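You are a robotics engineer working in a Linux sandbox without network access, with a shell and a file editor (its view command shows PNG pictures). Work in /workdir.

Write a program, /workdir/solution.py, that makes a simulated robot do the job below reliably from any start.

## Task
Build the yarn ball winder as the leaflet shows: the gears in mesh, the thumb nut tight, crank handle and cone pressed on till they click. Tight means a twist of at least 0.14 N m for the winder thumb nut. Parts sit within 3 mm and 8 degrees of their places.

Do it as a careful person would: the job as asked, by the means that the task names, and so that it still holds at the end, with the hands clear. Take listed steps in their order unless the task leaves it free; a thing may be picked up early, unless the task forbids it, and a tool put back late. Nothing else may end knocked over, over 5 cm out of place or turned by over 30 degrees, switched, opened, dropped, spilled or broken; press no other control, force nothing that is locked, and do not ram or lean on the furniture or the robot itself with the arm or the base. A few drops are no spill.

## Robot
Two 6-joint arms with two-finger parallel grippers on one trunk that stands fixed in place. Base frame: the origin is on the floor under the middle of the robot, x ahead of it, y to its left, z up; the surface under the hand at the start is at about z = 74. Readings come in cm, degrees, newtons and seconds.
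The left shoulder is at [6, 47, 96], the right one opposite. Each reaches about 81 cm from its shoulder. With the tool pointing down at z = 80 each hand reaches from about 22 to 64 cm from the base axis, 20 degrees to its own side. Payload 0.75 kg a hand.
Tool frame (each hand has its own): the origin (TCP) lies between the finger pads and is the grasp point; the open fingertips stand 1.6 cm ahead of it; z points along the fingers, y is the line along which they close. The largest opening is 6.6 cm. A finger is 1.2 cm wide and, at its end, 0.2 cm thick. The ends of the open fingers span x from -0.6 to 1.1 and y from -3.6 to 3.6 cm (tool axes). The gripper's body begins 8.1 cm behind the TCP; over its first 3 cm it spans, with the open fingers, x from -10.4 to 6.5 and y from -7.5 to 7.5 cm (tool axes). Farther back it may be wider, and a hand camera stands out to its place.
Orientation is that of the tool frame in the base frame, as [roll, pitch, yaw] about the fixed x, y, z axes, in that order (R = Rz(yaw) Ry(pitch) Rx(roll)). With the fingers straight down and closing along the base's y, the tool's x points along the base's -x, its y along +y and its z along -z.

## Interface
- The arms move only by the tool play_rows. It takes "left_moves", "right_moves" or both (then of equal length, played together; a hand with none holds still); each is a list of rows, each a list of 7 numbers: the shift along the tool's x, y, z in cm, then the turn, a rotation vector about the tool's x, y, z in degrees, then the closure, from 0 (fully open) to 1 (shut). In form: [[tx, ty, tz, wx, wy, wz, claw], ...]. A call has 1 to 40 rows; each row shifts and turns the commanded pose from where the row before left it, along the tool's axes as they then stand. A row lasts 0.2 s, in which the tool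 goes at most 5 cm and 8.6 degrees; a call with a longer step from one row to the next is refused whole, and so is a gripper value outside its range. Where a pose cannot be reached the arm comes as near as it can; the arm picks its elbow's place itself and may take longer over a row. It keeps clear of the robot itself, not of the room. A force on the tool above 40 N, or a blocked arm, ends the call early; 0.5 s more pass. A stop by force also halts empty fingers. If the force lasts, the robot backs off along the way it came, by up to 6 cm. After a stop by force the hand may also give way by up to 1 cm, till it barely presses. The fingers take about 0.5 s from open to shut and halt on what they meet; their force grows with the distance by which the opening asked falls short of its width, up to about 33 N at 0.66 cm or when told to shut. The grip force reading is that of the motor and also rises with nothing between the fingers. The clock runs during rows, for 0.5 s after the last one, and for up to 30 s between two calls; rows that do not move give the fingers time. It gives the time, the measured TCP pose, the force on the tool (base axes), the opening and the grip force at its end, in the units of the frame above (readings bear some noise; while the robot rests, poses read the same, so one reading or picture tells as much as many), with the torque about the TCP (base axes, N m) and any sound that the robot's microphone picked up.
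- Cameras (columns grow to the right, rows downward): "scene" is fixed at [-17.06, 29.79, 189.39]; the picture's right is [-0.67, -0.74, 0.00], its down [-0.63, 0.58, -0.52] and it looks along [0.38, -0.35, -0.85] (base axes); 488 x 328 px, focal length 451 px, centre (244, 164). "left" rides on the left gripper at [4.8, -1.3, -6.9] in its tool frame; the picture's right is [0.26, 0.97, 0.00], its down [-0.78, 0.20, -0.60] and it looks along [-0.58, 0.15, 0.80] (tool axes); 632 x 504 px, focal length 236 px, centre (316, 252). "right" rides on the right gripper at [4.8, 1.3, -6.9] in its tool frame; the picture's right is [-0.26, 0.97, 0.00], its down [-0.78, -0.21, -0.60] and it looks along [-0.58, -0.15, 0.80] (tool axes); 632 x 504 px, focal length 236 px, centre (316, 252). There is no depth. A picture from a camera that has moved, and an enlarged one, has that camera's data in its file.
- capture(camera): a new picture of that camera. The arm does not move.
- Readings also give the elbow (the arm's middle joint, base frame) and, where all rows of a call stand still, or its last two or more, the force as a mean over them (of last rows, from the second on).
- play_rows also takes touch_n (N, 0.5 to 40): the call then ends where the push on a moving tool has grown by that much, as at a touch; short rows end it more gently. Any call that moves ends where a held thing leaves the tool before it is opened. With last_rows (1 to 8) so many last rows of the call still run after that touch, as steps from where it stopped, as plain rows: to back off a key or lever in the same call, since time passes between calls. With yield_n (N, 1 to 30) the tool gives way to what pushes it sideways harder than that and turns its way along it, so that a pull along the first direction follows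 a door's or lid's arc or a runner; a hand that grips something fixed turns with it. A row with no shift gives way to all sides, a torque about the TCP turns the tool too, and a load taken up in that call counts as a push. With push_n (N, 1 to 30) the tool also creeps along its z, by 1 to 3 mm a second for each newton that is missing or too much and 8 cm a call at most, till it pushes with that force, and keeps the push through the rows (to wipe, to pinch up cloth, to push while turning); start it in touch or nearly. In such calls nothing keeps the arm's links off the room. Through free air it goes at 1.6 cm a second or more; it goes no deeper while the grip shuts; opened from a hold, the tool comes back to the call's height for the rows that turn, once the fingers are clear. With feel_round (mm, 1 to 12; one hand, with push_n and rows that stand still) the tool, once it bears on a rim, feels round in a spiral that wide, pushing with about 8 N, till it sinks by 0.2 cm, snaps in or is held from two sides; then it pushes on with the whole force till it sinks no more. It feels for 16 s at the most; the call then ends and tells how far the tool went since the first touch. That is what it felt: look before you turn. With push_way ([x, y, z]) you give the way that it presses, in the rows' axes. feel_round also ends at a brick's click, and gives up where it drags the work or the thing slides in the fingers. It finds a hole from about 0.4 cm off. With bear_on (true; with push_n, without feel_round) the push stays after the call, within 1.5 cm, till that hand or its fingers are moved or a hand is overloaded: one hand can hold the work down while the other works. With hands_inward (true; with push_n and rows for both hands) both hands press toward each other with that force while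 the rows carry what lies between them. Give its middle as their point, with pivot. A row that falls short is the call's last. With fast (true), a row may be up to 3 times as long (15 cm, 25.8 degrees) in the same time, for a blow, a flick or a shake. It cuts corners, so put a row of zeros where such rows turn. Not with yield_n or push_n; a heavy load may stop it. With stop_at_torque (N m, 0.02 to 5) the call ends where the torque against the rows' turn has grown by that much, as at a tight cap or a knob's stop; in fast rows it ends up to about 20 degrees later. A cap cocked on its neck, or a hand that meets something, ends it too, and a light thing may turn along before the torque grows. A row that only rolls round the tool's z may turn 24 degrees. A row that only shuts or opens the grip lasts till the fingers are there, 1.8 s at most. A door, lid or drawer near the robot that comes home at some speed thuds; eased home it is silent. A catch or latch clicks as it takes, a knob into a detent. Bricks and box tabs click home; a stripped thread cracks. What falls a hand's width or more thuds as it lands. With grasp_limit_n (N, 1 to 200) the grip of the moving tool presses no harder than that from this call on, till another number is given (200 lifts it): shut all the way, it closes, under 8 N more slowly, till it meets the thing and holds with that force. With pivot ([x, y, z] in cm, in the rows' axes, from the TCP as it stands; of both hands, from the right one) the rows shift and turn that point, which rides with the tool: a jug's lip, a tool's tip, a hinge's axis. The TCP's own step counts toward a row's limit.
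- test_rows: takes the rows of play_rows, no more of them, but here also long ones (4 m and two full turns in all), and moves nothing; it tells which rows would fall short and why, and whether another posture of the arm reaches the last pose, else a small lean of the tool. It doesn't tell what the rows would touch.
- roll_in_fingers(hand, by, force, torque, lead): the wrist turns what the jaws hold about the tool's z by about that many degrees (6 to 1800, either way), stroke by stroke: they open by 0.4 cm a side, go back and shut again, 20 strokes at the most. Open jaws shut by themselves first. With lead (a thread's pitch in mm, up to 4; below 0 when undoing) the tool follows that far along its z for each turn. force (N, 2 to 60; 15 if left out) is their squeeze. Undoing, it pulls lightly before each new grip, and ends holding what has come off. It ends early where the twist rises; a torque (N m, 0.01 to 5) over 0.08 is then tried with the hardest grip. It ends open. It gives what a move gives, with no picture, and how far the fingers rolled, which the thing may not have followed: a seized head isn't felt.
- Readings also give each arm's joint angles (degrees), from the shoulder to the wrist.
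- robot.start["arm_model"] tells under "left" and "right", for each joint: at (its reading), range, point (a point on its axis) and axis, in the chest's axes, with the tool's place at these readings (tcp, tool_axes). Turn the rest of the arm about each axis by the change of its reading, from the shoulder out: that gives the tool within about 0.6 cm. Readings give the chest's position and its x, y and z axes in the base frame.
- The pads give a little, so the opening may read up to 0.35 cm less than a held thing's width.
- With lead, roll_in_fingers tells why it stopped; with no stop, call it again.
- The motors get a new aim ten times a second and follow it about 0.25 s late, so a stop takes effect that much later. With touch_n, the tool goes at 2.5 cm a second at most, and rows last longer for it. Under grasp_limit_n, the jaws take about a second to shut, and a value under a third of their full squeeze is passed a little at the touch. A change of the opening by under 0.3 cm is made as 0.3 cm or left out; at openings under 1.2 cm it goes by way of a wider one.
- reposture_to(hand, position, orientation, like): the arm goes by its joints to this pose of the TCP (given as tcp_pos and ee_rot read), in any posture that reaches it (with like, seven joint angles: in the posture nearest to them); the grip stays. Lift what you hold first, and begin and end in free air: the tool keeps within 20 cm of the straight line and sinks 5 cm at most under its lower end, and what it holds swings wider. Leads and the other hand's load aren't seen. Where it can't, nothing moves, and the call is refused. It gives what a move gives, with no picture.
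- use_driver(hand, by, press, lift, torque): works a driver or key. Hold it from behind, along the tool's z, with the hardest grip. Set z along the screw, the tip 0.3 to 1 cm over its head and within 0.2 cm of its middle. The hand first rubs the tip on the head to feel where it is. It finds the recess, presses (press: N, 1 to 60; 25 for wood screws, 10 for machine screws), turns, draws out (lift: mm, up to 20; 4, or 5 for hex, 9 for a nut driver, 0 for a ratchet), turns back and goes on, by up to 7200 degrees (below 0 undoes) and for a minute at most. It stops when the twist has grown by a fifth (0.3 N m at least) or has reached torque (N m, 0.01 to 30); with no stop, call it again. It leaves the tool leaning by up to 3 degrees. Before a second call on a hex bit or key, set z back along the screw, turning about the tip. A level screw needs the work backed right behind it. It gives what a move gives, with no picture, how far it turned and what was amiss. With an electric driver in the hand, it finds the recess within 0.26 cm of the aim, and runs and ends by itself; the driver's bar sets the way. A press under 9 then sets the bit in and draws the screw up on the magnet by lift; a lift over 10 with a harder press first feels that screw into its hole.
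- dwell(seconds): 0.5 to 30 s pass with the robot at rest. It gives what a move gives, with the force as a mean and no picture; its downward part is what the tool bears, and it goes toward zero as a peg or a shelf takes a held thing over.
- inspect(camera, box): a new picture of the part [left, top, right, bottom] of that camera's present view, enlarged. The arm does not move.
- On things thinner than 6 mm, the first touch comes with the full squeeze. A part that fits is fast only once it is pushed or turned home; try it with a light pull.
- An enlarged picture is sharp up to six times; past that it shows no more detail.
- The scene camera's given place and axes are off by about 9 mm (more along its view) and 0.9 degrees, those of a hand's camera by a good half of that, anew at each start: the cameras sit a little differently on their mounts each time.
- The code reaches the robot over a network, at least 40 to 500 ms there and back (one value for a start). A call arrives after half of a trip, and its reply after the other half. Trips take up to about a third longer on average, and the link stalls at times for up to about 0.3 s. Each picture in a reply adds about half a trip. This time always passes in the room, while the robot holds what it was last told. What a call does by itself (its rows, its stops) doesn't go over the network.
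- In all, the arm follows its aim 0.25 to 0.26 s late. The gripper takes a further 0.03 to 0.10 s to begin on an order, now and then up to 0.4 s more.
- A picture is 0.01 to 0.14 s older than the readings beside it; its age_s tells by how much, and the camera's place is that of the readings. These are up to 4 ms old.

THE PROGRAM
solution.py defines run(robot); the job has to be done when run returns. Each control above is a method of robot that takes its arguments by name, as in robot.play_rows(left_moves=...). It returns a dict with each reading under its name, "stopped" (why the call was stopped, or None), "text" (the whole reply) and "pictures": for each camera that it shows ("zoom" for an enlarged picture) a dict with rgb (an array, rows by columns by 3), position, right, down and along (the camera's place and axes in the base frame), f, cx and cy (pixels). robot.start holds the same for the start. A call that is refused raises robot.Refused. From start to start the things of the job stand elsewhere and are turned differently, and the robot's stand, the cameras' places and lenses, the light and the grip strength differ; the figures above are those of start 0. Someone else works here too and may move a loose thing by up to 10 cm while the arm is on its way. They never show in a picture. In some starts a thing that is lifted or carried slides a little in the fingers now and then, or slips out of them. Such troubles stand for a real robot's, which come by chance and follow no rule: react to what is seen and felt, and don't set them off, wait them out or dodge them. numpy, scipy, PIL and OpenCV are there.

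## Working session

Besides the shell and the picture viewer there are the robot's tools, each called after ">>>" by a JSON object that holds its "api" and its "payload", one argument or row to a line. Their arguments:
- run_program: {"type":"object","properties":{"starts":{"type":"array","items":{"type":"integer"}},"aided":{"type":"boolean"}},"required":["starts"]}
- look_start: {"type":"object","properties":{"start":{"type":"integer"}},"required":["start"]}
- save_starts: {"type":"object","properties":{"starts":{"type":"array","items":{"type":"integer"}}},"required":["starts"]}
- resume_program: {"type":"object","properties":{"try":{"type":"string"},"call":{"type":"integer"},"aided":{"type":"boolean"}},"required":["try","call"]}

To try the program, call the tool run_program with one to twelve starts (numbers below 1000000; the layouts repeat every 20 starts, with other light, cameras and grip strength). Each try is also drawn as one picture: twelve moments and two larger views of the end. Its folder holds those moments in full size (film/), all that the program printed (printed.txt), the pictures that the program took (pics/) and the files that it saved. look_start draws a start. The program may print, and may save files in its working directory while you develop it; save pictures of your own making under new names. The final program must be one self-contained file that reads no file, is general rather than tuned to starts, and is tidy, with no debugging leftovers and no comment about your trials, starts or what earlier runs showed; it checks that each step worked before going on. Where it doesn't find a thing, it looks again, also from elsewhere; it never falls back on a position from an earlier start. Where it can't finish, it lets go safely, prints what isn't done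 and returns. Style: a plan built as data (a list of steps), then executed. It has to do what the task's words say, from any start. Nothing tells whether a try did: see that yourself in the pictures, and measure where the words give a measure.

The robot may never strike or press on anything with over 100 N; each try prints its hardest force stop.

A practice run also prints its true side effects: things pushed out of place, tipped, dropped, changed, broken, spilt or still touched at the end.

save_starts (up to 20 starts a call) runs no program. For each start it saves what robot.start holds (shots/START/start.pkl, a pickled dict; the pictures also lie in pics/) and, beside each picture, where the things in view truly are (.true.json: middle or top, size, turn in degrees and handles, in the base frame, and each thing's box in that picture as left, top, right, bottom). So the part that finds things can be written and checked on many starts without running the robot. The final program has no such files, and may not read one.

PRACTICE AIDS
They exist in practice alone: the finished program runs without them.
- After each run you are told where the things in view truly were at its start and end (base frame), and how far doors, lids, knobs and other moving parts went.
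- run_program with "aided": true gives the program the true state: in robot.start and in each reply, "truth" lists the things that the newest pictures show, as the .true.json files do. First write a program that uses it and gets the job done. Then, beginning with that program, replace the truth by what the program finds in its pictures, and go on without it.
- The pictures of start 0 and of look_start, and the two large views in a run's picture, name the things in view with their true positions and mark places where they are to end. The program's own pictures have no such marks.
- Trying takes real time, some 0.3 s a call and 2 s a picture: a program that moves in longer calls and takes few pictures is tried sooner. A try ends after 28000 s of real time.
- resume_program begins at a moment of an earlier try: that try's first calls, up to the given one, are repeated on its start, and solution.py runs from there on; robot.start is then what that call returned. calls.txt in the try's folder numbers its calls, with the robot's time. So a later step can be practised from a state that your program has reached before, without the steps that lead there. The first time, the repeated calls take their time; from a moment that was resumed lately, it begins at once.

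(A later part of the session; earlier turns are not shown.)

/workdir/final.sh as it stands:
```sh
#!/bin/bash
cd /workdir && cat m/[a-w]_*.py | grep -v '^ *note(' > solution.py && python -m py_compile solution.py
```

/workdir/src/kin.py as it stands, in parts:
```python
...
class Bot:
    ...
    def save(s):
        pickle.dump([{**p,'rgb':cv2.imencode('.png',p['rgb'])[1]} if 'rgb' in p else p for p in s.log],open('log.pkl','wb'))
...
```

```bash
cd /workdir && cat m/f_*.py m/d_*.py
```

```text
# ---------------------------------------------------------------- finding things

GRID_STEP, OFF_TABLE = 0.25, 1000.0
GRID = np.stack(np.meshgrid(np.arange(15, 90, GRID_STEP), np.arange(-61, 30, GRID_STEP), indexing="ij"), -1)
FLAT_TOPS = {BASE.name: DECK, HOLDER.name: 1.8, LARGE_GEAR.name: 1.0}
Find = namedtuple("Find", "pose merit")


def grid_at(height, every=1):
    cells = GRID[::every, ::every]
    return np.dstack([cells, np.full(cells.shape[:2], height)])


def colours_at(view, points):
    """The colour at these points, in the terms of Kind.colour."""
    if not hasattr(view, "table_colour"):
        table = grid_at(TABLE, 6)[8:32].reshape(-1, 3)
        table = table[view.shows(table)]
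        seen = sample(view.soft, view.pixels(table)[None])[0] if len(table) > 20 else view.soft.reshape(-1, 3)[::97]
        logs = 2 * np.log(seen)
        greyness = np.linalg.norm(np.diff(logs, axis=1), axis=1) + 0.3 * abs(logs[:, 1] - np.median(logs[:, 1]))
        view.table_colour = np.median(logs[greyness <= np.quantile(greyness, 0.6)], axis=0)
    logs = 2 * np.log(sample(view.soft, view.pixels(points))) - view.table_colour
    return np.stack([logs[..., 0] - logs[..., 1], logs[..., 1] - logs[..., 2], logs[..., 1]], -1)


def likeness(view, kind, points):
    """From 0 to 1, how well the colour at these points suits the kind."""
    colours, (low, high) = colours_at(view, points), np.array(kind.colour).T
    return np.clip(np.minimum(colours - low, high - colours) / [0.08, 0.1, 0.25] + 0.5, 0, 1).prod(-1)


def ground(edge, things=()):
    """The grid, at the height of the table or of the flat top of one of the things; out of sight short of the edge."""
    points = grid_at(TABLE).reshape(-1, 3)
    points[points[:, 0] < edge, 2] = OFF_TABLE
    for thing in things:
        if thing.name in FLAT_TOPS and tilt_of(thing.pose) < 5 * DEG:
            top = thing.pose[2, 3] + FLAT_TOPS[thing.name]
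            over = thing.shape.distance(apply(invert(thing.pose), points * [1, 1, 0] + (top - 0.3) * UP)) < 0
            points[over, 2] = np.maximum(points[over, 2], top)
    return points.reshape(*GRID.shape[:2], 3)


def table_edge(views, screens, inside):
    """Where the table begins: the last x short of inside at which the colour changes all along y."""
    cells, steps = grid_at(TABLE)[:, 40:-40:4], []
    for view in views:
        colours = colours_at(view, cells)
        shown = view.shows(cells.reshape(-1, 3), screens).reshape(cells.shape[:2])
        steps.append(np.where(shown[6:] & shown[:-6], np.linalg.norm(colours[6:] - colours[:-6], axis=2), -1))
    rows = [row[row >= 0] for row in np.concatenate(steps, axis=1)]
    return max((x - 0.5 for x, row in zip(cells[3:-3, 0, 0], rows)
                if x < inside and len(row) > 90 and np.quantile(row, 0.25) > 0.16), default=cells[0, 0, 0])


def patches(view, kind, screens, count, floor):
    """The points of the floor grid where the view has the best patches of the kind's colour and size.

    Cream counts by its brightness, since a well lit stretch of the table is pale as well.
    """
    cells = floor + UP * min(apply(kind.rests[0], kind.shape.middle)[2], 2)
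    shown = view.shows(cells[::2, ::2].reshape(-1, 3), screens).reshape(cells[::2, ::2].shape[:2]).astype(np.float32)
    shown = cv2.erode(cv2.resize(shown, GRID.shape[1::-1]), np.ones((3, 3)))
    glare = np.clip(colours_at(view, cells)[..., 2] / 0.7, 0, 1) if kind.colour is CREAM else 1
    like = (likeness(view, kind, cells) * glare * shown).astype(np.float32)
    sigma = kind.size / GRID_STEP
    merit = cv2.GaussianBlur(like, (0, 0), 0.55 * sigma) - 1.2 * cv2.GaussianBlur(like, (0, 0), 1.5 * sigma)
    places = []
    merit[floor[..., 2] == OFF_TABLE] = 0
    while len(places) < count and merit.max() > 0.04:
        places.append(floor[np.unravel_index(merit.argmax(), merit.shape)])
        merit[np.linalg.norm(GRID - places[-1][:2], axis=2) < 1.3 * kind.size + 0.5] = 0
    return places


def colour_share(view, kind, pose, screens):
    """How much of the thing, if it were there, has its colour."""
    corners = kind.shape.corners
    inner = apply(pose, np.r_[0.75 * corners + 0.25 * kind.shape.middle, 0.55 * corners + 0.45 * kind.shape.middle])
    inner = inner[view.shows(inner, screens)]
    return likeness(view, kind, inner[None]).mean() if len(inner) else 0.0


def rest_weight(kind, pose, height=0.12):
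    """How firmly lying on a flat top fixes a pose. A rod may well be propped up on something."""
    if rest_near(kind, pose) is None or (kind in (CRANK, GUIDE) and tilt_of(pose) > 45 * DEG):
        return spread((3, 3, 0.5), 10)
    return spread((3, 3, height), (2.5, 2.5, 15) if kind is GUIDE else (0.7, 0.7, 15))


def surfaced(view, kind, pose):
    """The pose, drawn towards the camera as far as it takes to get the thing out of the table."""
    sight = view.eye - apply(pose, kind.shape.middle)
    return shifted(pose, sight / sight[2] * max(TABLE - 0.3 - apply(pose, kind.shape.corners)[:, 2].min(), 0))


def best_twin(views, kind, pose, screens, loyalty=0):
    """Of the turns that look alike, the one that the views support best; with loyalty, the nearer count more."""
    twins, steps = [pose @ frame(rot_z(angle)) for angle in around(kind.twins)], np.arange(kind.twins)
    support = [sum((agreement_in(view, kind.shape, twin, screens) - 0.35).sum() for view in views) for twin in twins]
    return twins[np.argmax(support - loyalty * np.minimum(steps, kind.twins - steps).clip(0, 3))]


def matches(view, kind, families, place, reach, screens):
    """For each family of poses, the best way in which one of them fits the view near place."""
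    for family in families:
        poses = search(view, kind.shape, [resting(kind, pose, place) for pose in family], reach, screens)
        fits = [fit([view], kind.shape, pose, rest_weight(kind, pose), screens, slack=0.35)
                for pose in poses[:1 if len(family) < 6 else 3]]
        yield from sorted(fits, key=lambda found: -found.score)[:1]


def all_round(view, shape, pose, screens):
    """How well the edges agree if each direction counts alike; else a disc seen edge-on fits any straight edge."""
    directions = doubled(view.edges(shape, pose, screens)[2])
    weights = 1 / (np.maximum(directions @ directions.T, 0) ** 2).sum(1)
    return agreement_in(view, shape, pose, screens) @ weights / (weights.sum() + 0.2)


def merit_of(views, kind, pose, screens):
    """How well edges and colour agree with this pose in all the views that show the place."""
    total = weights = 0.0
    middle = apply(pose, kind.shape.middle)
    for view in views:
        sketch = apply(pose, kind.shape.corners)
        share = view.shows(sketch, screens).mean()
        if share > 0.4:
            found = fit([view], kind.shape, pose, spread((0.3, 0.3, 0.1), (0.5, 0.5, 2)), screens, slack=0.3)
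            weight = share ** 2 * min(view.scale(middle) / 12, 1.5)
            score = all_round(view, kind.shape, found.pose, screens) if kind in (SPACER, NUT) else found.score
            total += weight * (score + 0.3 * colour_share(view, kind, found.pose, screens))
            weights += weight
    return total / (weights + 0.15)


def alike(kind, a, b):
    return (np.linalg.norm(apply(a, kind.shape.middle) - apply(b, kind.shape.middle)) < 0.5
            and a[:3, 2] @ b[:3, 2] > 0.98 and (kind.twins > 1 or a[:3, 0] @ b[:3, 0] > 0.98))


def detect(views, kind, families, screens, floor, spots=(), count=3):
    """Everything in the views that may be of this kind, in a pose of one of the families; the likeliest first.

    It is sought at that many patches of its colour in each view, and at the spots (place, reach).
    """
    finds = []
    for view in views:
        places = [(place, 0.6 * kind.size + 0.8) for place in patches(view, kind, screens, count, floor)]
        places += [(place, reach) for place, reach in spots if view.shows(place[None] + UP, screens)[0]]
        finds += [(found.score * min(found.count / 60, 1), surfaced(view, kind, found.pose)) for place, reach in places
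                  for found in matches(view, kind, families, place, reach, screens) if found.score > 0.22]
    ranked = []
    for _, pose in sorted(finds, key=lambda item: -item[0])[:14]:
        if not any(alike(kind, pose, other.pose) for other in ranked):
            pose = best_twin(views, kind, pose, screens)
            ranked.append(Find(pose, merit_of(views, kind, pose, screens)))
    ranked.sort(key=lambda find: -find.merit)
    ranked[:3] = [propped(views, kind, find, screens) for find in ranked[:3]]
    return sorted(ranked, key=lambda find: -find.merit)


def propped(views, kind, find, screens):
    """The find at the slant and height that all the views give together, unless it rests and that fits as well."""
    showing = [view for view in views if view.shows(apply(find.pose, kind.shape.corners), screens).mean() > 0.4]
    if len(showing) < 2 or not kind.grips:
        return find
    pose = find.pose
    for slack in (0.7, 0.3):
        pose = fit(showing, kind.shape, pose, spread(1, 15), screens, slack=slack).pose
    pose = surfaced(showing[0], kind, pose)
    merit = merit_of(views, kind, pose, screens)
    margin = -0.02 if rest_near(kind, find.pose) is None else 0.06
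    return Find(pose, merit) if merit > find.merit + margin else find


# ---------------------------------------------------------------- calibration

# The pose of a landmark in the camera's frame, with its weight. Without one, that of the hand's own fingertips.
Sighting = namedtuple("Sighting", "arm joints seen weight mark")

USUAL_ERRORS = np.r_[np.full(6, 1.5), 0.01, 0.15, 0.3, 1, 1, 0.01] * DEG
USUAL_ERRORS = np.r_[USUAL_ERRORS, np.full(3, 0.4), np.full(3, 0.4 * DEG)]


def sighting(view, shape, found, mark=None):
    """A sighting whose weight allows for what the arm's model leaves out."""
    lever = np.eye(6)
    lever[:3, 3:] = np.cross(apply(found.pose, shape.middle) - view.tool[:3, 3], np.eye(3))
    doubt = np.linalg.inv(spread(0.06, 0.12) if mark else spread(0.02, 0.25))
    weight = np.linalg.inv(np.linalg.inv(found.weight + spread(30, 90)) + lever @ doubt @ lever.T)
    return Sighting(view.arm, view.joints, invert(view.camera) @ found.pose, weight, mark)


def calibrate(arms, marks, sightings):
    """Finds the arms' errors, and the landmarks' poses on the table, that explain all the sightings best."""
    def misfit(seen, errors, step):
        tool, mark = seen.arm.tool_at(seen.joints, errors), seen.mark
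        pose = twist(step, mark.pose[:3, 3]) @ mark.pose if mark else tool
        centre = apply(pose, mark.shape.middle) if mark else pose[:3, 3]
        return difference(tool @ seen.arm.mount(errors) @ seen.seen, pose, centre)

    first_mark = 18 * len(arms)
    firmness = np.r_[np.tile(USUAL_ERRORS, len(arms)), np.tile([50, 50, 0.05, 1e-4, 1e-4, 1], len(marks))] ** -2.0
    for _ in range(3):
        level = [difference(frame(rot_z(heading_of(mark.pose)), np.r_[mark.pose[:2, 3], TABLE]), mark.pose,
                            mark.pose[:3, 3]) for mark in marks]
        normal, pull = np.diag(firmness), firmness * np.concatenate([-arm.errors for arm in arms] + level)
        for seen in sightings:
            columns = np.r_[18 * arms.index(seen.arm) + np.arange(18),
                            first_mark + 6 * marks.index(seen.mark or marks[0]) + np.arange(6)]
            miss = misfit(seen, seen.arm.errors, np.zeros(6))
            slopes = np.array([misfit(seen, seen.arm.errors + d[:18], d[18:]) - miss for d in np.eye(24) * 1e-5]) / 1e-5
            weight = seen.weight / (1 + miss @ seen.weight @ miss / 40)
            normal[np.ix_(columns, columns)] += slopes @ weight @ slopes.T
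            pull[columns] -= slopes @ weight @ miss
        steps = np.linalg.solve(normal, pull)
        for arm, step in zip(arms, steps[:first_mark].reshape(-1, 18)):
            arm.errors = arm.errors + step
        for mark, step in zip(marks, steps[first_mark:].reshape(-1, 6)):
            mark.put(twist(step, mark.pose[:3, 3]) @ mark.pose)


def sight_fingers(views):
    """Measures the open fingertips in the mean of several like views, where only they stay sharp."""
    view = views[0]
    mean = View(view.arm, {"rgb": np.mean([other.rgb for other in views], axis=0), "f": view.focal,
                           "cx": view.centre[0], "cy": view.centre[1]})
    shape = finger_edges(view.arm.opening)
    nearer = [shifted(mean.tool, mean.camera[:3, 2] * step) for step in np.arange(-1.8, 1.9, 0.2)]
    start = search(mean, shape, nearer, 1.5, level=False, faint=1.2)[0]
    found = fit([mean], shape, start, spread(1, 0.5), slack=0.1)
    return sighting(mean, shape, found)


def sight_mark(view, mark, reach):
    """Measures a landmark in a view in which it may be off by up to reach; None if too little of it shows."""
    start = mark.pose
    if reach > 0.5:
        turned = [twist(np.r_[0, 0, 0, 0, 0, a * DEG * reach / 5], mark.middle) @ start for a in range(-8, 9, 2)]
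        start = next(iter(search(view, mark.shape, turned, reach, level=False)), start)
    found = fit([view], mark.shape, start, spread(reach, reach), slack=0.15 + 0.12 * reach)
    well_seen = found.score > 0.4 and found.count > len(mark.shape.points) / 3
    return sighting(view, mark.shape, found, mark) if well_seen else None


def find_base(views):
    """The base's pose from the view that shows it best, before any calibration; or None."""
    fits = []
    for view in views:
        for place in patches(view, BASE, (), 2, grid_at(TABLE)):
            poses = [resting(BASE, frame(), place, heading) for heading in BASE.spins]
            for pose in search(view, BASE.shape, poses, 6)[:1]:
                along = [pose @ frame(rot_z(twin), (x, 0, 0)) for twin in around(2) for x in range(-9, 10, 3)]
                for start in search(view, BASE.shape, along, 3)[:4]:
                    found = fit([view], BASE.shape, start, spread(3, 3), slack=1.2)
                    fits.append(fit([view], BASE.shape, found.pose, spread(3, 3), slack=0.5))
    fits = [found for found in fits if found.score > 0.45 and found.count > 150]
    return max(fits, key=lambda found: found.score * found.count).pose if fits else None


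def find_leaflet(view):
    """The leaflet's pose from a view towards the back of the table, or None. It is brighter than what is round it."""
    poses = np.array([frame(rot_z(heading), (x, y, TABLE))
                      for x in range(56, 94) for y in range(-38, 12) for heading in LEAFLET.spins])
    face, brightness = np.array([0, -4.8, 13.2]), []
    for size in (0.93, 1.07):
        rim = face + size * (LEAFLET.shape.points - face)
        brightness.append(colours_at(view, rim @ poses[:, :3, :3].swapaxes(1, 2) + poses[:, None, :3, 3])[..., 2])
    steps = (brightness[0].clip(0, 0.4) - brightness[1].clip(0, 0.4)).mean(1)
    pose = poses[steps.argmax()]
    note("leaf", float(steps.max()), pose[:2, 3])
    return fit([view], LEAFLET.shape, pose, rest_weight(LEAFLET, pose), slack=0.7).pose if steps.max() > 0.1 else None

# ---------------------------------------------------------------- measuring in pictures

GAMMA = 2.2
Fit = namedtuple("Fit", "pose weight score count")


def camera_of(picture):
    axes = np.array([picture["right"], picture["down"], picture["along"]], float).T
    return frame(Rotation.from_matrix(axes).as_matrix(), picture["position"])


def sample(image, pixels):
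    pixels = pixels.astype(np.float32) - 0.5
    return cv2.remap(image, pixels[..., 0], pixels[..., 1], cv2.INTER_LINEAR, borderMode=cv2.BORDER_REPLICATE)


class View:
    """A picture from a hand camera. Its pose follows the arm's calibration as that improves."""

    def __init__(self, arm, picture):
        self.arm, self.joints = arm, arm.joints
        self.rgb = np.asarray(picture["rgb"])
        self.focal, self.centre = picture["f"], np.array([picture["cx"], picture["cy"]])
        self.fingers = finger_solids(arm.opening)
        self.light = cv2.GaussianBlur((self.rgb.astype(np.float32) + 4) ** GAMMA, (0, 0), 0.8)
        self.soft = cv2.GaussianBlur(np.sqrt(self.rgb.astype(np.float32) + 4), (0, 0), 0.8)
        self.grains = {}
        self.update()

    def update(self):
        self.tool = self.arm.tool_at(self.joints, self.arm.errors)
        self.camera = self.tool @ self.arm.mount(self.arm.errors)
        self.eye = self.camera[:3, 3]

    def pixels(self, points):
        local = apply(invert(self.camera), points)
        return local[..., :2] / np.maximum(local[..., 2:], 1e-3) * self.focal + self.centre

    def ray(self, pixel):
        return self.camera[:3, :3] @ np.r_[(pixel - self.centre) / self.focal, 1]

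    def scale(self, point):
        """Pixels to the cm at that point."""
        return self.focal / max((point - self.eye) @ self.camera[:3, 2], 1)

    def shows(self, points, screens=(), past_fingers=True):
        """Which points lie in the picture and are hidden neither by the fingers nor by the screens."""
        pixels = self.pixels(points)
        shown = ((pixels > 3) & (pixels < np.array(self.rgb.shape[1::-1]) - 3)).all(1)
        solids = [(thing.shape, thing.pose, 0.03) for thing in screens]
        for shape, pose, margin in solids + [(self.fingers, self.tool, 0.1)] * past_fingers:
            back = invert(pose)
            shown[shown] = ~shape.hides(apply(back, points[shown]), apply(back, self.eye), margin)
        return shown

    def edges(self, shape, pose, screens=()):
        """The shape's visible edge points: where they are, their pixels and their normals in the picture."""
        eye = apply(invert(pose), self.eye)
        points, tangents = shape.outline(eye)
        open_ = ~shape.hides(points, eye)
        points, tangents = apply(pose, points[open_]), tangents[open_] @ pose[:3, :3].T
        shown = self.shows(points, screens, past_fingers=bool(shape.faces))
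        points, pixels = points[shown], self.pixels(points[shown])
        along = self.pixels(points + 1e-3 * tangents[shown]) - pixels
        return points, pixels, unit(along[:, ::-1] * [-1, 1])

    def nearest_edges(self, pixels, normals, sigma):
        """For each pixel, the offset along its normal to the likeliest edge, and that edge's strength."""
        steps = np.arange(-int(2.5 * sigma) - 3, int(2.5 * sigma) + 4)
        lines = pixels[:, None] + steps[None, :, None] * normals[:, None]
        profile = sum(sample(self.light, lines + k * normals[:, None, ::-1] * [1, -1]) for k in (-1.5, 0, 1.5)) / 3
        slope = np.linalg.norm(profile[:, 2:] - profile[:, :-2], axis=2)
        contrast = np.linalg.norm(profile[:, 3:-1] ** (0.5 / GAMMA) - profile[:, 1:-3] ** (0.5 / GAMMA), axis=2)
        a, b, c = slope[:, :-2], slope[:, 1:-1], slope[:, 2:]
        offset = steps[2:-2] + np.clip(0.5 * (a - c) / np.minimum(a - 2 * b + c, -1e-6), -0.5, 0.5)
        strength = contrast ** 2 / (contrast ** 2 + 0.64) * ((b >= a) & (b > c))
        best = np.arange(len(pixels)), (strength * np.exp(-0.5 * (offset / sigma) ** 2)).argmax(1)
        return offset[best], strength[best]

    def grain(self, shrink=1, faint=0.3):
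        """The direction of the edge at each pixel as a doubled angle, fading out where edges are faint."""
        if (shrink, faint) not in self.grains:
            image = cv2.resize(self.soft, None, fx=1 / shrink, fy=1 / shrink, interpolation=cv2.INTER_AREA)
            gx, gy = cv2.Sobel(image, -1, 1, 0) / 8, cv2.Sobel(image, -1, 0, 1) / 8
            xx, yy, xy = [product.sum(2) for product in (gx * gx, gy * gy, gx * gy)]
            grain = np.dstack([xx - yy, 2 * xy]) / (xx + yy + faint ** 2)[..., None]
            self.grains[shrink, faint] = cv2.GaussianBlur(grain, (0, 0), 0.6)
        return self.grains[shrink, faint]


def doubled(normals):
    return np.c_[normals[:, 0] ** 2 - normals[:, 1] ** 2, 2 * normals[:, 0] * normals[:, 1]].astype(np.float32)


def search(view, shape, poses, reach, screens=(), level=True, faint=0.3):
    """Slides each pose across the picture by up to reach; returns the best places, best first.

    With level, the poses keep their height; without, their distance from the camera.
    """
    found = []
    scale = view.scale(apply(poses[len(poses) // 2], shape.middle))
    shrink = int(np.clip(max(scale * min(shape.radius, 3) / 22, scale * reach / 45), 1, 6))
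    span = int(min(reach * scale / shrink, 70)) + 1
    grain = np.pad(view.grain(shrink, faint), ((span, span), (span, span), (0, 0)))
    for pose in poses:
        points, pixels, normals = view.edges(shape, pose, screens)
        if len(pixels) < 12:
            continue
        keep = np.random.default_rng(0).permutation(len(pixels))[:140]
        total = sum(grain[y:y + 2 * span + 1, x:x + 2 * span + 1] @ direction for (x, y), direction in
                    zip(np.minimum(pixels[keep] // shrink, np.array(grain.shape[1::-1]) - 2 * span - 1).astype(int),
                        doubled(normals[keep])))
        row, column = np.unravel_index(total.argmax(), total.shape)
        middle = points.mean(0)
        ray = view.ray(view.pixels(middle) + (np.array([column, row]) - span) * shrink)
        axis = UP if level and unit(ray)[2] < -0.3 else view.camera[:3, 2]
        place = view.eye + ray * ((middle - view.eye) @ axis) / (ray @ axis)
        found.append((total.max() / (len(keep) + 10), shifted(pose, place - middle)))
    return [pose for _, pose in sorted(found, key=lambda item: -item[0])]


def fit(views, shape, start, weight, screens=(), prior=None, slack=0.2):
    """Moves the shape until its edges lie on those in the views.

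    weight tells how firmly the pose is tied to prior, slack how far off (cm) start may be.
    The result has the weight that the pictures alone give, and how well the edges agree (up to 1).
    """
    pose, prior = start, start if prior is None else prior
    evidence = np.zeros((6, 6))
    for share in (1, 0.7, 0.5, 0.3, 0.2, 0, 0):
        centre = apply(pose, shape.middle)
        terms = []
        for view in views:
            points, pixels, normals = view.edges(shape, pose, screens)
            if len(points) < 6:
                continue
            sigma = np.clip(share * slack * view.scale(centre), 1.1, 14)
            offset, strength = view.nearest_edges(pixels, normals, sigma)
            local = apply(invert(view.camera), points)
            across = np.c_[normals, -(normals * local[:, :2]).sum(1) / local[:, 2]] * view.focal / local[:, 2:]
            across = across @ view.camera[:3, :3].T
            terms.append(np.c_[across, np.cross(points - centre, across), offset] / (0.5 * sigma))
            terms[-1] = np.c_[terms[-1], strength * min(1, 80 / len(points))]
        if not terms:
            return Fit(pose, evidence, 0.0, 0)
        terms = np.concatenate(terms)
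        slopes, offset, strength = terms[:, :6], terms[:, 6], terms[:, 7]
        step, pull = np.zeros(6), weight @ difference(prior, pose, centre)
        for _ in range(4):
            trust = strength / (1 + 0.7 * (offset - slopes @ step) ** 2) ** 2
            evidence = slopes.T * trust @ slopes
            step = np.linalg.solve(evidence + weight, slopes.T * trust @ offset + pull)
        pose = twist(step, centre) @ pose
    agreement = np.concatenate([agreement_in(view, shape, pose, screens) for view in views])
    return Fit(pose, evidence, agreement.sum() / (len(agreement) + 5), len(agreement))


def agreement_in(view, shape, pose, screens, faint=0.3):
    _, pixels, normals = view.edges(shape, pose, screens)
    return (sample(view.grain(1, faint), pixels[None])[0] * doubled(normals)).sum(1) if len(pixels) else np.zeros(0)
```

```bash
cd /workdir && ./final.sh && cp solution.py final_v2.py && cp -r m m_ctx9 && grep -c "note" solution.py; grep -n "note" solution.py; wc solution.py; ps aux --sort=-rss | head -4 | cut -c1-150
```

```text
0
  2347  14250 112874 solution.py
USER       PID %CPU %MEM    VSZ   RSS TTY      STAT START   TIME COMMAND
root         1  0.4  0.3  67048 14516 ?        S<Ll Dec25   4:28 /process_api --firecracker-init --addr 0.0.0.0:2024 --max-ws-buffer-size 32768 --bloc
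agent     1331  0.0  0.1   7112  4212 ?        R    11:04   0:00 ps aux --sort=-rss
```

>>> {"api": "run_program", "payload": {
  "starts": [104,90,91,92,93,94,95]
}}

```text
start 104: the program ran to its end; ended at 945 s after 469 calls; force stops 0; side effects: none; picture: runs/039_start104/film.png
truly, at the start (base frame, cm): brass spacer middle [59.8, -3.2, 74.5], turned -4.0 degrees; brass spacer middle [34.2, -18.0, 74.5], turned 124.0 degrees; large gear middle [45.4, -41.0, 75.7], turned -172.0 degrees; small gear middle [31.2, -28.8, 76.0], turned -103.0 degrees; yarn guide middle [44.3, 11.1, 80.0], turned -112.0 degrees; crank handle middle [30.9, -9.6, 74.9], turned -135.0 degrees; winding cone middle [58.1, -21.2, 76.6], turned 43.0 degrees; parts holder middle [43.2, 8.4, 75.6], turned -112.0 degrees; safety pin box middle [52.5, 24.0, 74.8], turned -97.0 degrees; teal mailer right inner wall middle [42.8, 32.7, 74.1], turned to 0.0 degrees (shut 90.0, open 0.0); teal mailer right wall top middle [42.8, 36.4, 74.1], turned to 0.0 degrees (shut 90.0, open 0.0); teal mailer right front ear middle [33.1, 41.1, 74.1], turned to -0.0 degrees (shut 90.0, open 0.0); teal mailer right outer wall middle [42.8, 40.2, 74.1], turned to 0.0 degrees (shut 90.0, open 0.0)
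truly, at the end (base frame, cm): brass spacer middle [48.2, -23.7, 76.5], turned -79.0 degrees; brass spacer middle [48.2, -14.5, 76.5], turned 108.0 degrees; large gear middle [48.2, -23.7, 78.7], turned -152.0 degrees; small gear middle [48.2, -14.5, 79.0], turned -89.0 degrees; yarn guide middle [48.2, -6.3, 80.2], turned -90.0 degrees; winder thumb nut middle [48.2, -23.7, 80.6], turned -30.0 degrees; crank handle middle [44.3, -25.7, 80.7], turned -105.0 degrees; winding cone middle [48.2, -14.5, 83.8], turned -137.0 degrees; teal mailer right front ear middle [33.1, 41.1, 74.1], turned to -0.0 degrees (shut 90.0, open 0.0); teal mailer right inner wall middle [42.8, 32.7, 74.1], turned to 0.0 degrees (shut 90.0, open 0.0); teal mailer right wall top middle [42.8, 36.4, 74.1], turned to 0.0 degrees (shut 90.0, open 0.0); teal mailer right outer wall middle [42.8, 40.2, 74.1], turned to 0.0 degrees (shut 90.0, open 0.0); teal mailer front wall middle [33.0, 54.0, 74.1], turned to 0.0 degrees (shut 90.0, open 0.0); teal mailer middle [42.8, 54.0, 74.1], turned -90.0 degrees; safety pin box middle [52.5, 24.0, 74.8], turned -97.0 degrees; parts holder middle [43.0, 8.4, 75.6], turned -111.0 degrees
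truly, parts that move: teal mailer right inner wall turns from 90 (shut) to 0 (open) degrees: 0 at the start, 0 to 0 on the way, 0 at the end; teal mailer right wall top turns from 90 (shut) to 0 (open) degrees: 0 at the start, 0 to 0 on the way, 0 at the end; teal mailer right front ear turns from 90 (shut) to 0 (open) degrees: -0 at the start, -0 to -0 on the way, -0 at the end; teal mailer right outer wall turns from 90 (shut) to 0 (open) degrees: 0 at the start, 0 to 0 on the way, 0 at the end; teal mailer front wall turns from 90 (shut) to 0 (open) degrees: 0 at the start, 0 to 0 on the way, 0 at the end; teal mailer right back ear turns from 90 (shut) to 0 (open) degrees: 0 at the start, 0 to 0 on the way, 0 at the end; teal mailer right lid wing turns from 90 (shut) to 0 (open) degrees: 0 at the start, 0 to 0 on the way, 0 at the end
The winder is built.

start 90: the program ran to its end; ended at 862 s after 423 calls; force stops 0; side effects: none; picture: runs/039_start90/film.png
truly, at the start (base frame, cm): brass spacer middle [29.7, -38.6, 74.5], turned 87.0 degrees; brass spacer middle [25.9, -1.8, 74.5], turned -5.0 degrees; large gear middle [43.6, -44.3, 75.7], turned -57.0 degrees; small gear middle [50.0, -23.7, 76.0], turned -6.0 degrees; yarn guide middle [50.3, 8.4, 80.0], turned -110.0 degrees; winder thumb nut middle [28.1, -16.4, 74.6], turned 161.0 degrees; crank handle middle [48.3, -3.2, 74.9], turned -11.0 degrees; winding cone middle [23.8, -25.4, 76.5], turned 5.0 degrees; parts holder middle [49.2, 5.5, 75.6], turned -110.0 degrees; safety pin box middle [42.5, 24.0, 74.8], turned -97.0 degrees
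truly, at the end (base frame, cm): brass spacer middle [38.2, -23.7, 76.5], turned 104.0 degrees; brass spacer middle [38.2, -14.5, 76.5], turned -20.0 degrees; large gear middle [38.2, -23.7, 78.7], turned -15.0 degrees; small gear middle [38.2, -14.5, 79.0], turned -18.0 degrees; yarn guide middle [38.2, -6.3, 80.2], turned -91.0 degrees; winder thumb nut middle [38.2, -23.7, 80.6], turned 139.0 degrees; crank handle middle [42.4, -24.8, 80.7], turned -77.0 degrees; winding cone middle [38.2, -14.5, 83.8], turned 118.0 degrees; teal mailer right inner wall middle [32.8, 32.7, 74.1], turned to 0.0 degrees (shut 90.0, open 0.0); teal mailer right wall top middle [32.8, 36.4, 74.1], turned to 0.0 degrees (shut 90.0, open 0.0); teal mailer right front ear middle [23.1, 41.1, 74.1], turned to -0.0 degrees (shut 90.0, open 0.0); teal mailer right outer wall middle [32.8, 40.2, 74.1], turned to 0.0 degrees (shut 90.0, open 0.0); safety pin box middle [42.5, 24.0, 74.8], turned -97.0 degrees; teal mailer right back ear middle [42.5, 41.1, 74.1], turned to 0.0 degrees (shut 90.0, open 0.0); teal mailer front wall middle [23.0, 54.0, 74.1], turned to 0.0 degrees (shut 90.0, open 0.0); teal mailer middle [32.8, 54.0, 74.1], turned -90.0 degrees
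truly, parts that move: teal mailer right inner wall turns from 90 (shut) to 0 (open) degrees: 0 at the start, 0 to 0 on the way, 0 at the end; teal mailer right wall top turns from 90 (shut) to 0 (open) degrees: 0 at the start, 0 to 0 on the way, 0 at the end; teal mailer right front ear turns from 90 (shut) to 0 (open) degrees: -0 at the start, -0 to -0 on the way, -0 at the end; teal mailer right outer wall turns from 90 (shut) to 0 (open) degrees: 0 at the start, 0 to 0 on the way, 0 at the end; teal mailer right back ear turns from 90 (shut) to 0 (open) degrees: 0 at the start, 0 to 0 on the way, 0 at the end; teal mailer front wall turns from 90 (shut) to 0 (open) degrees: 0 at the start, 0 to 0 on the way, 0 at the end; teal mailer right lid wing turns from 90 (shut) to 0 (open) degrees: 0 at the start, 0 to 0 on the way, 0 at the end
The winder is built.

start 91: the program ran to its end; ended at 1100 s after 564 calls; force stops 0; side effects: none; picture: runs/039_start91/film.png
truly, at the start (base frame, cm): brass spacer middle [28.3, -8.5, 74.5], turned -11.0 degrees; brass spacer middle [36.8, -35.7, 74.5], turned 175.0 degrees; large gear middle [58.3, -45.4, 75.7], turned 7.0 degrees; small gear middle [32.4, 2.2, 76.0], turned 96.0 degrees; yarn guide middle [44.0, 10.8, 80.0], turned -79.0 degrees; winder thumb nut middle [27.1, -31.7, 74.6], turned 140.0 degrees; crank handle middle [41.3, -26.5, 76.9], turned -128.0 degrees; winding cone middle [38.7, -47.8, 76.5], turned -147.0 degrees; parts holder middle [44.6, 7.9, 75.6], turned -79.0 degrees; safety pin box middle [47.5, 24.0, 74.8], turned -97.0 degrees; leaflet middle [66.2, -14.3, 87.3], turned -83.0 degrees; teal mailer right inner wall middle [37.8, 32.7, 74.1], turned to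 0.0 degrees (shut 90.0, open 0.0)
truly, at the end (base frame, cm): brass spacer middle [43.2, -14.5, 76.5], turned -28.0 degrees; large gear middle [43.2, -23.7, 78.7], turned 18.0 degrees; small gear middle [43.2, -14.5, 79.0], turned 61.0 degrees; yarn guide middle [43.2, -6.3, 80.2], turned -90.0 degrees; winder thumb nut middle [43.2, -23.7, 80.5], turned 120.0 degrees; crank handle middle [47.3, -22.3, 80.7], turned -119.0 degrees; winding cone middle [43.2, -14.5, 83.8], turned 162.0 degrees; teal mailer right front ear middle [28.1, 41.1, 74.1], turned to -0.0 degrees (shut 90.0, open 0.0); teal mailer right inner wall middle [37.8, 32.7, 74.1], turned to 0.0 degrees (shut 90.0, open 0.0); teal mailer right wall top middle [37.8, 36.4, 74.1], turned to 0.0 degrees (shut 90.0, open 0.0); teal mailer right outer wall middle [37.8, 40.2, 74.1], turned to 0.0 degrees (shut 90.0, open 0.0); teal mailer front wall middle [28.0, 54.0, 74.1], turned to 0.0 degrees (shut 90.0, open 0.0); safety pin box middle [47.5, 24.0, 74.8], turned -97.0 degrees; teal mailer right back ear middle [47.5, 41.1, 74.1], turned to 0.0 degrees (shut 90.0, open 0.0); teal mailer middle [37.8, 54.0, 74.1], turned -90.0 degrees; parts holder middle [44.5, 7.9, 75.6], turned -79.0 degrees
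truly, parts that move: teal mailer right inner wall turns from 90 (shut) to 0 (open) degrees: 0 at the start, 0 to 0 on the way, 0 at the end; teal mailer right wall top turns from 90 (shut) to 0 (open) degrees: 0 at the start, 0 to 0 on the way, 0 at the end; teal mailer right front ear turns from 90 (shut) to 0 (open) degrees: -0 at the start, -0 to -0 on the way, -0 at the end; teal mailer right outer wall turns from 90 (shut) to 0 (open) degrees: 0 at the start, 0 to 0 on the way, 0 at the end; teal mailer front wall turns from 90 (shut) to 0 (open) degrees: 0 at the start, 0 to 0 on the way, 0 at the end; teal mailer right back ear turns from 90 (shut) to 0 (open) degrees: 0 at the start, 0 to 0 on the way, 0 at the end; teal mailer right lid wing turns from 90 (shut) to 0 (open) degrees: 0 at the start, 0 to 0 on the way, 0 at the end
large gear on the threaded axle: the large gear is not where it was
The winder is built.

start 92: the program ran to its end; ended at 1068 s after 493 calls; force stops 0; side effects: none; picture: runs/039_start92/film.png
truly, at the start (base frame, cm): brass spacer middle [38.3, -22.8, 74.5], turned 43.0 degrees; brass spacer middle [37.2, -1.3, 74.5], turned -31.0 degrees; large gear middle [59.8, -34.2, 75.7], turned 179.0 degrees; small gear middle [62.3, -10.7, 76.0], turned 61.0 degrees; yarn guide middle [52.5, 7.6, 80.0], turned -123.0 degrees; winder thumb nut middle [36.7, -29.1, 74.6], turned 38.0 degrees; crank handle middle [58.9, -22.2, 74.9], turned 27.0 degrees; winding cone middle [35.1, -42.3, 76.6], turned -106.0 degrees; parts holder middle [50.8, 5.1, 75.6], turned -123.0 degrees; safety pin box middle [52.5, 19.0, 74.8], turned -97.0 degrees; teal mailer right inner wall middle [42.8, 27.7, 74.1],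 turned to 0.0 degrees (shut 90.0, open 0.0); teal mailer right wall top middle [42.8, 31.4, 74.1], turned to 0.0 degrees (shut 90.0, open 0.0); teal mailer right outer wall middle [42.8, 35.2, 74.1], turned to 0.0 degrees (shut 90.0, open 0.0); teal mailer right front ear middle [33.1, 36.1, 74.1], turned to -0.0 degrees (shut 90.0, open 0.0)
truly, at the end (base frame, cm): brass spacer middle [48.2, -19.5, 76.5], turned 43.0 degrees; brass spacer middle [48.2, -28.7, 76.5], turned -64.0 degrees; large gear middle [48.2, -28.7, 78.7], turned -179.0 degrees; small gear middle [48.2, -19.5, 79.0], turned -3.0 degrees; yarn guide middle [48.2, -11.3, 80.2], turned 91.0 degrees; winder thumb nut middle [48.2, -28.7, 80.6], turned 34.0 degrees; crank handle middle [43.8, -28.8, 80.7], turned 84.0 degrees; winding cone middle [48.2, -19.5, 83.8], turned 139.0 degrees; teal mailer right front ear middle [33.1, 36.1, 74.1], turned to -0.0 degrees (shut 90.0, open 0.0); teal mailer right outer wall middle [42.8, 35.2, 74.1], turned to 0.0 degrees (shut 90.0, open 0.0); teal mailer right wall top middle [42.8, 31.4, 74.1], turned to 0.0 degrees (shut 90.0, open 0.0); teal mailer front wall middle [33.0, 49.0, 74.1], turned to 0.0 degrees (shut 90.0, open 0.0); teal mailer right inner wall middle [42.8, 27.7, 74.1], turned to 0.0 degrees (shut 90.0, open 0.0); teal mailer middle [42.8, 49.0, 74.1], turned -90.0 degrees; teal mailer right back ear middle [52.5, 36.1, 74.1], turned to 0.0 degrees (shut 90.0, open 0.0); safety pin box middle [52.5, 19.0, 74.8], turned -97.0 degrees
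truly, parts that move: teal mailer right inner wall turns from 90 (shut) to 0 (open) degrees: 0 at the start, 0 to 0 on the way, 0 at the end; teal mailer right wall top turns from 90 (shut) to 0 (open) degrees: 0 at the start, 0 to 0 on the way, 0 at the end; teal mailer right outer wall turns from 90 (shut) to 0 (open) degrees: 0 at the start, 0 to 0 on the way, 0 at the end; teal mailer right front ear turns from 90 (shut) to 0 (open) degrees: -0 at the start, -0 to -0 on the way, -0 at the end; teal mailer right back ear turns from 90 (shut) to 0 (open) degrees: 0 at the start, 0 to 0 on the way, 0 at the end; teal mailer front wall turns from 90 (shut) to 0 (open) degrees: 0 at the start, 0 to 0 on the way, 0 at the end; teal mailer right lid wing turns from 90 (shut) to 0 (open) degrees: 0 at the start, 0 to 0 on the way, 0 at the end
thumb nut screwed on tight: the right arm stopped in row 7 (right hand): the held thing left the tool; the commanded pose is now the measured one
The winder is built.

start 93: the program ran to its end; ended at 1102 s after 580 calls; force stops 0; side effects: none; picture: runs/039_start93/film.png
truly, at the start (base frame, cm): brass spacer middle [35.4, -11.2, 74.5], turned -107.0 degrees; brass spacer middle [37.6, -32.2, 74.5], turned -132.0 degrees; large gear middle [49.4, -37.2, 75.7], turned -15.0 degrees; small gear middle [32.4, 0.2, 76.0], turned 87.0 degrees; yarn guide middle [56.9, 13.3, 80.0], turned -108.0 degrees; winder thumb nut middle [34.9, -16.9, 74.6], turned 22.0 degrees; crank handle middle [57.8, -24.6, 74.9], turned -36.0 degrees; winding cone middle [33.3, -42.6, 76.6], turned -90.0 degrees; parts holder middle [56.0, 10.4, 75.6], turned -108.0 degrees; safety pin box middle [52.5, 29.0, 74.8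], turned -97.0 degrees; teal mailer right inner wall middle [42.8, 37.7, 74.1], turned to 0.0 degrees (shut 90.0, open 0.0)
truly, at the end (base frame, cm): brass spacer middle [48.2, -9.5, 76.5], turned -121.0 degrees; large gear middle [48.2, -18.7, 78.7], turned 13.0 degrees; small gear middle [48.2, -9.5, 79.0], turned 74.0 degrees; yarn guide middle [48.2, -1.3, 80.2], turned -91.0 degrees; winder thumb nut middle [48.2, -18.7, 80.6], turned 7.0 degrees; crank handle middle [52.5, -17.7, 80.7], turned 178.0 degrees; winding cone middle [48.2, -9.5, 83.8], turned -120.0 degrees; teal mailer right front ear middle [33.1, 46.1, 74.1], turned to -0.0 degrees (shut 90.0, open 0.0); teal mailer right inner wall middle [42.8, 37.7, 74.1], turned to 0.0 degrees (shut 90.0, open 0.0); teal mailer right wall top middle [42.8, 41.4, 74.1], turned to 0.0 degrees (shut 90.0, open 0.0); teal mailer right outer wall middle [42.8, 45.2, 74.1], turned to 0.0 degrees (shut 90.0, open 0.0); safety pin box middle [52.5, 29.0, 74.8], turned -97.0 degrees; teal mailer front wall middle [33.0, 59.0, 74.1], turned to 0.0 degrees (shut 90.0, open 0.0); teal mailer right back ear middle [52.5, 46.1, 74.1], turned to 0.0 degrees (shut 90.0, open 0.0); teal mailer middle [42.8, 59.0, 74.1], turned -90.0 degrees
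truly, parts that move: teal mailer right inner wall turns from 90 (shut) to 0 (open) degrees: 0 at the start, 0 to 0 on the way, 0 at the end; teal mailer right front ear turns from 90 (shut) to 0 (open) degrees: -0 at the start, -0 to -0 on the way, -0 at the end; teal mailer right wall top turns from 90 (shut) to 0 (open) degrees: 0 at the start, 0 to 0 on the way, 0 at the end; teal mailer right outer wall turns from 90 (shut) to 0 (open) degrees: 0 at the start, 0 to 0 on the way, 0 at the end; teal mailer front wall turns from 90 (shut) to 0 (open) degrees: 0 at the start, 0 to 0 on the way, 0 at the end; teal mailer right back ear turns from 90 (shut) to 0 (open) degrees: 0 at the start, 0 to 0 on the way, 0 at the end; teal mailer right lid wing turns from 90 (shut) to 0 (open) degrees: 0 at the start, 0 to 0 on the way, 0 at the end
thumb nut screwed on tight: the thumb nut is not where it was
The winder is built.

start 94: the program ran to its end; ended at 1237 s after 551 calls; force stops 0; side effects: none; picture: runs/039_start94/film.png
truly, at the start (base frame, cm): brass spacer middle [57.1, 2.5, 74.5], turned 26.0 degrees; brass spacer middle [51.7, 6.0, 74.5], turned 131.0 degrees; large gear middle [55.5, -36.9, 75.7], turned -120.0 degrees; small gear middle [31.9, -26.8, 76.0], turned 164.0 degrees; yarn guide middle [51.5, 18.7, 80.0], turned -97.0 degrees; winder thumb nut middle [35.1, 4.4, 74.6], turned 65.0 degrees; crank handle middle [40.2, 3.5, 74.9], turned 178.0 degrees; winding cone middle [60.8, -20.2, 76.6], turned -118.0 degrees; parts holder middle [51.1, 15.7, 75.6], turned -97.0 degrees; safety pin box middle [52.5, 29.0, 74.8], turned -97.0 degrees; teal mailer right inner wall middle [42.8, 37.7, 74.1], turned to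 0.0 degrees (shut 90.0, open 0.0); teal mailer right wall top middle [42.8, 41.4, 74.1], turned to 0.0 degrees (shut 90.0, open 0.0); teal mailer right front ear middle [33.1, 46.1, 74.1], turned to -0.0 degrees (shut 90.0, open 0.0); teal mailer right outer wall middle [42.8, 45.2, 74.1], turned to 0.0 degrees (shut 90.0, open 0.0)
truly, at the end (base frame, cm): brass spacer middle [48.2, -18.7, 76.5], turned 18.0 degrees; brass spacer middle [48.2, -9.5, 76.5], turned 100.0 degrees; large gear middle [48.2, -18.7, 78.7], turned -88.0 degrees; small gear middle [48.2, -9.5, 79.0], turned 74.0 degrees; yarn guide middle [48.2, -1.3, 80.2], turned -90.0 degrees; winder thumb nut middle [48.2, -18.7, 80.6], turned 74.0 degrees; crank handle middle [48.3, -23.1, 80.7], turned 144.0 degrees; winding cone middle [48.2, -9.5, 83.8], turned 165.0 degrees; teal mailer right front ear middle [33.1, 46.1, 74.1], turned to -0.0 degrees (shut 90.0, open 0.0); teal mailer right inner wall middle [42.8, 37.7, 74.1], turned to 0.0 degrees (shut 90.0, open 0.0); teal mailer right wall top middle [42.8, 41.4, 74.1], turned to 0.0 degrees (shut 90.0, open 0.0); teal mailer right outer wall middle [42.8, 45.2, 74.1], turned to 0.0 degrees (shut 90.0, open 0.0); safety pin box middle [52.5, 29.0, 74.8], turned -97.0 degrees; teal mailer front wall middle [33.0, 59.0, 74.1], turned to 0.0 degrees (shut 90.0, open 0.0); parts holder middle [50.8, 16.0, 75.6], turned -95.0 degrees; teal mailer right back ear middle [52.5, 46.1, 74.1], turned to 0.0 degrees (shut 90.0, open 0.0)
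truly, parts that move: teal mailer right inner wall turns from 90 (shut) to 0 (open) degrees: 0 at the start, 0 to 0 on the way, 0 at the end; teal mailer right wall top turns from 90 (shut) to 0 (open) degrees: 0 at the start, 0 to 0 on the way, 0 at the end; teal mailer right front ear turns from 90 (shut) to 0 (open) degrees: -0 at the start, -0 to -0 on the way, -0 at the end; teal mailer right outer wall turns from 90 (shut) to 0 (open) degrees: 0 at the start, 0 to 0 on the way, 0 at the end; teal mailer front wall turns from 90 (shut) to 0 (open) degrees: 0 at the start, 0 to 0 on the way, 0 at the end; teal mailer right back ear turns from 90 (shut) to 0 (open) degrees: 0 at the start, 0 to 0 on the way, 0 at the end; teal mailer right lid wing turns from 90 (shut) to 0 (open) degrees: 0 at the start, 0 to 0 on the way, 0 at the end
The winder is built.

start 95: the program ran to its end; ended at 1297 s after 568 calls; force stops 0; side effects: none; picture: runs/039_start95/film.png
truly, at the start (base frame, cm): brass spacer middle [54.1, 14.1, 74.5], turned -81.0 degrees; brass spacer middle [22.2, 4.8, 74.5], turned -1.0 degrees; large gear middle [44.0, -36.6, 75.7], turned -120.0 degrees; small gear middle [27.4, -8.6, 76.0], turned 129.0 degrees; yarn guide middle [49.3, 2.0, 80.0], turned -63.0 degrees; winder thumb nut middle [20.8, -28.3, 74.6], turned -110.0 degrees; crank handle middle [51.4, 21.6, 74.9], turned -56.0 degrees; winding cone middle [46.1, -20.8, 76.6], turned 89.0 degrees; safety pin box middle [42.5, 29.0, 74.8], turned -97.0 degrees; parts holder middle [50.6, -0.7, 75.6], turned -63.0 degrees; teal mailer right inner wall middle [32.8, 37.7, 74.1], turned to 0.0 degrees (shut 90.0, open 0.0); teal mailer right wall top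 middle [32.8, 41.4, 74.1], turned to 0.0 degrees (shut 90.0, open 0.0); leaflet middle [68.0, -6.5, 87.3], turned -88.0 degrees
truly, at the end (base frame, cm): brass spacer middle [38.2, -18.7, 76.5], turned -46.0 degrees; large gear middle [38.2, -18.7, 78.7], turned -79.0 degrees; small gear middle [38.2, -9.5, 79.0], turned 103.0 degrees; yarn guide middle [38.2, -1.3, 80.2], turned -92.0 degrees; winder thumb nut middle [38.2, -18.7, 80.6], turned -116.0 degrees; crank handle middle [39.0, -23.0, 80.7], turned 25.0 degrees; winding cone middle [38.2, -9.5, 83.8], turned 143.0 degrees; teal mailer right inner wall middle [32.8, 37.7, 74.1], turned to 0.0 degrees (shut 90.0, open 0.0); teal mailer right wall top middle [32.8, 41.4, 74.1], turned to 0.0 degrees (shut 90.0, open 0.0); teal mailer right front ear middle [23.1, 46.1, 74.1], turned to -0.0 degrees (shut 90.0, open 0.0); teal mailer right outer wall middle [32.8, 45.2, 74.1], turned to 0.0 degrees (shut 90.0, open 0.0); safety pin box middle [42.5, 29.0, 74.8], turned -97.0 degrees; teal mailer right back ear middle [42.5, 46.1, 74.1], turned to 0.0 degrees (shut 90.0, open 0.0); teal mailer front wall middle [23.0, 59.0, 74.1], turned to 0.0 degrees (shut 90.0, open 0.0); teal mailer middle [32.8, 59.0, 74.1], turned -90.0 degrees; teal mailer right lid wing middle [52.4, 47.2, 74.1], turned to 0.0 degrees (shut 90.0, open 0.0)
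truly, parts that move: teal mailer right inner wall turns from 90 (shut) to 0 (open) degrees: 0 at the start, 0 to 0 on the way, 0 at the end; teal mailer right wall top turns from 90 (shut) to 0 (open) degrees: 0 at the start, 0 to 0 on the way, 0 at the end; teal mailer right outer wall turns from 90 (shut) to 0 (open) degrees: 0 at the start, 0 to 0 on the way, 0 at the end; teal mailer right front ear turns from 90 (shut) to 0 (open) degrees: -0 at the start, -0 to -0 on the way, -0 at the end; teal mailer right back ear turns from 90 (shut) to 0 (open) degrees: 0 at the start, 0 to 0 on the way, 0 at the end; teal mailer front wall turns from 90 (shut) to 0 (open) degrees: 0 at the start, 0 to 0 on the way, 0 at the end; teal mailer right lid wing turns from 90 (shut) to 0 (open) degrees: 0 at the start, 0 to 0 on the way, 0 at the end
The winder is built.
```

View /workdir/runs/039_start92/film.png

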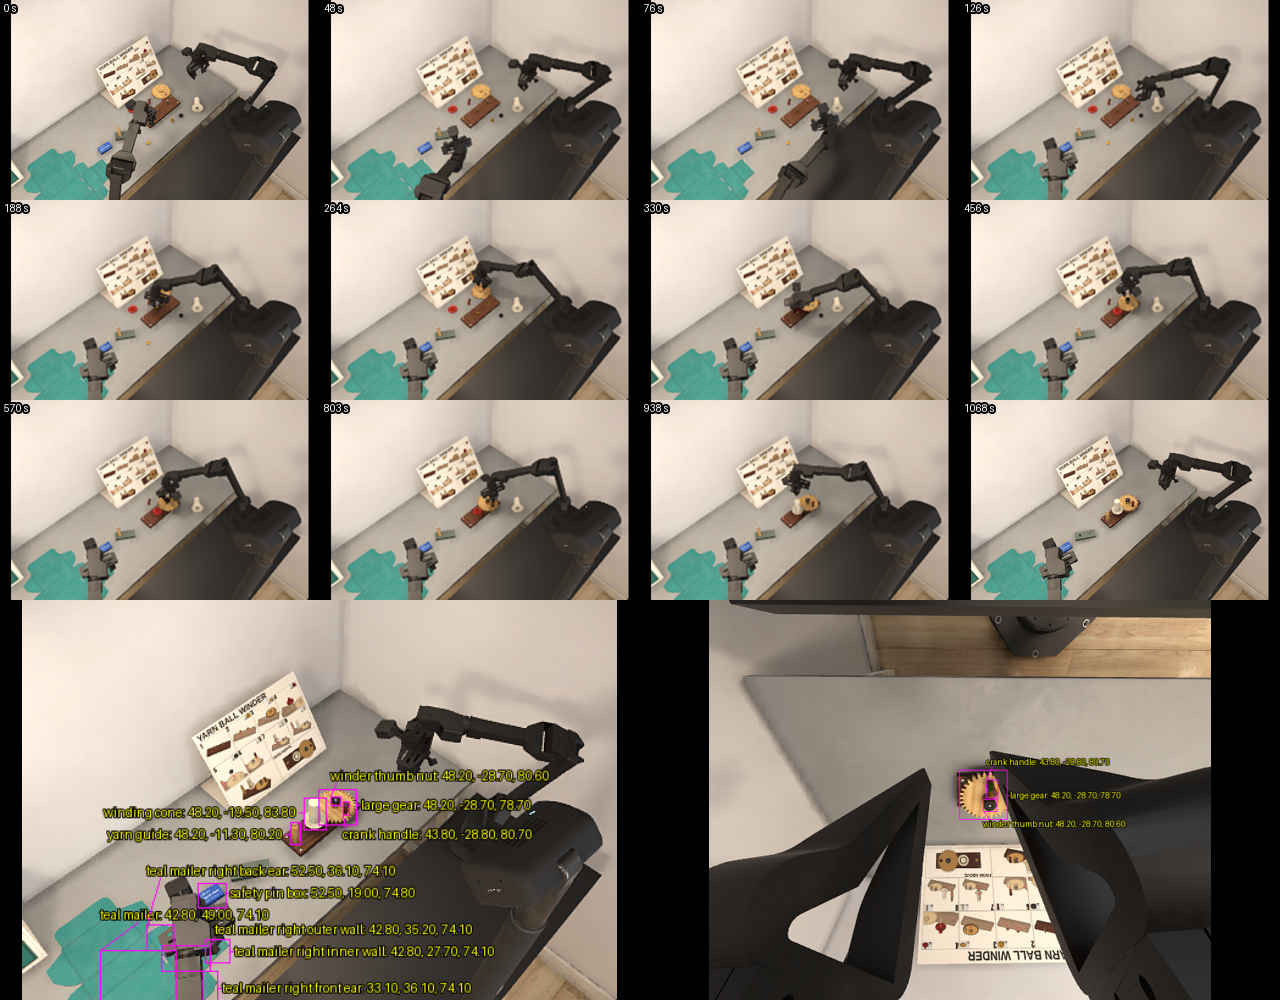

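```bash
cd /workdir && python - <<'E'
from PIL import Image
import glob
ds=sorted(glob.glob('runs/039_*'))
out=Image.new('RGB',(4*400,2*400))
for k,d in enumerate(ds):
    fs=sorted(glob.glob(d+'/film/*.png')); im=Image.open(fs[-1]); W,H=im.size
    out.paste(im.crop((int(W*.25),int(H*.2),int(W*.25)+300,int(H*.2)+300)).resize((400,400),Image.LANCZOS),((k%4)*400,(k//4)*400)); print(d,fs[-1])
out.save('v/m.png')
E
```

```text
runs/039_start104 runs/039_start104/film/11_945s.png
runs/039_start90 runs/039_start90/film/11_862s.png
runs/039_start91 runs/039_start91/film/11_1100s.png
runs/039_start92 runs/039_start92/film/11_1068s.png
runs/039_start93 runs/039_start93/film/11_1102s.png
runs/039_start94 runs/039_start94/film/11_1237s.png
runs/039_start95 runs/039_start95/film/11_1297s.png
```

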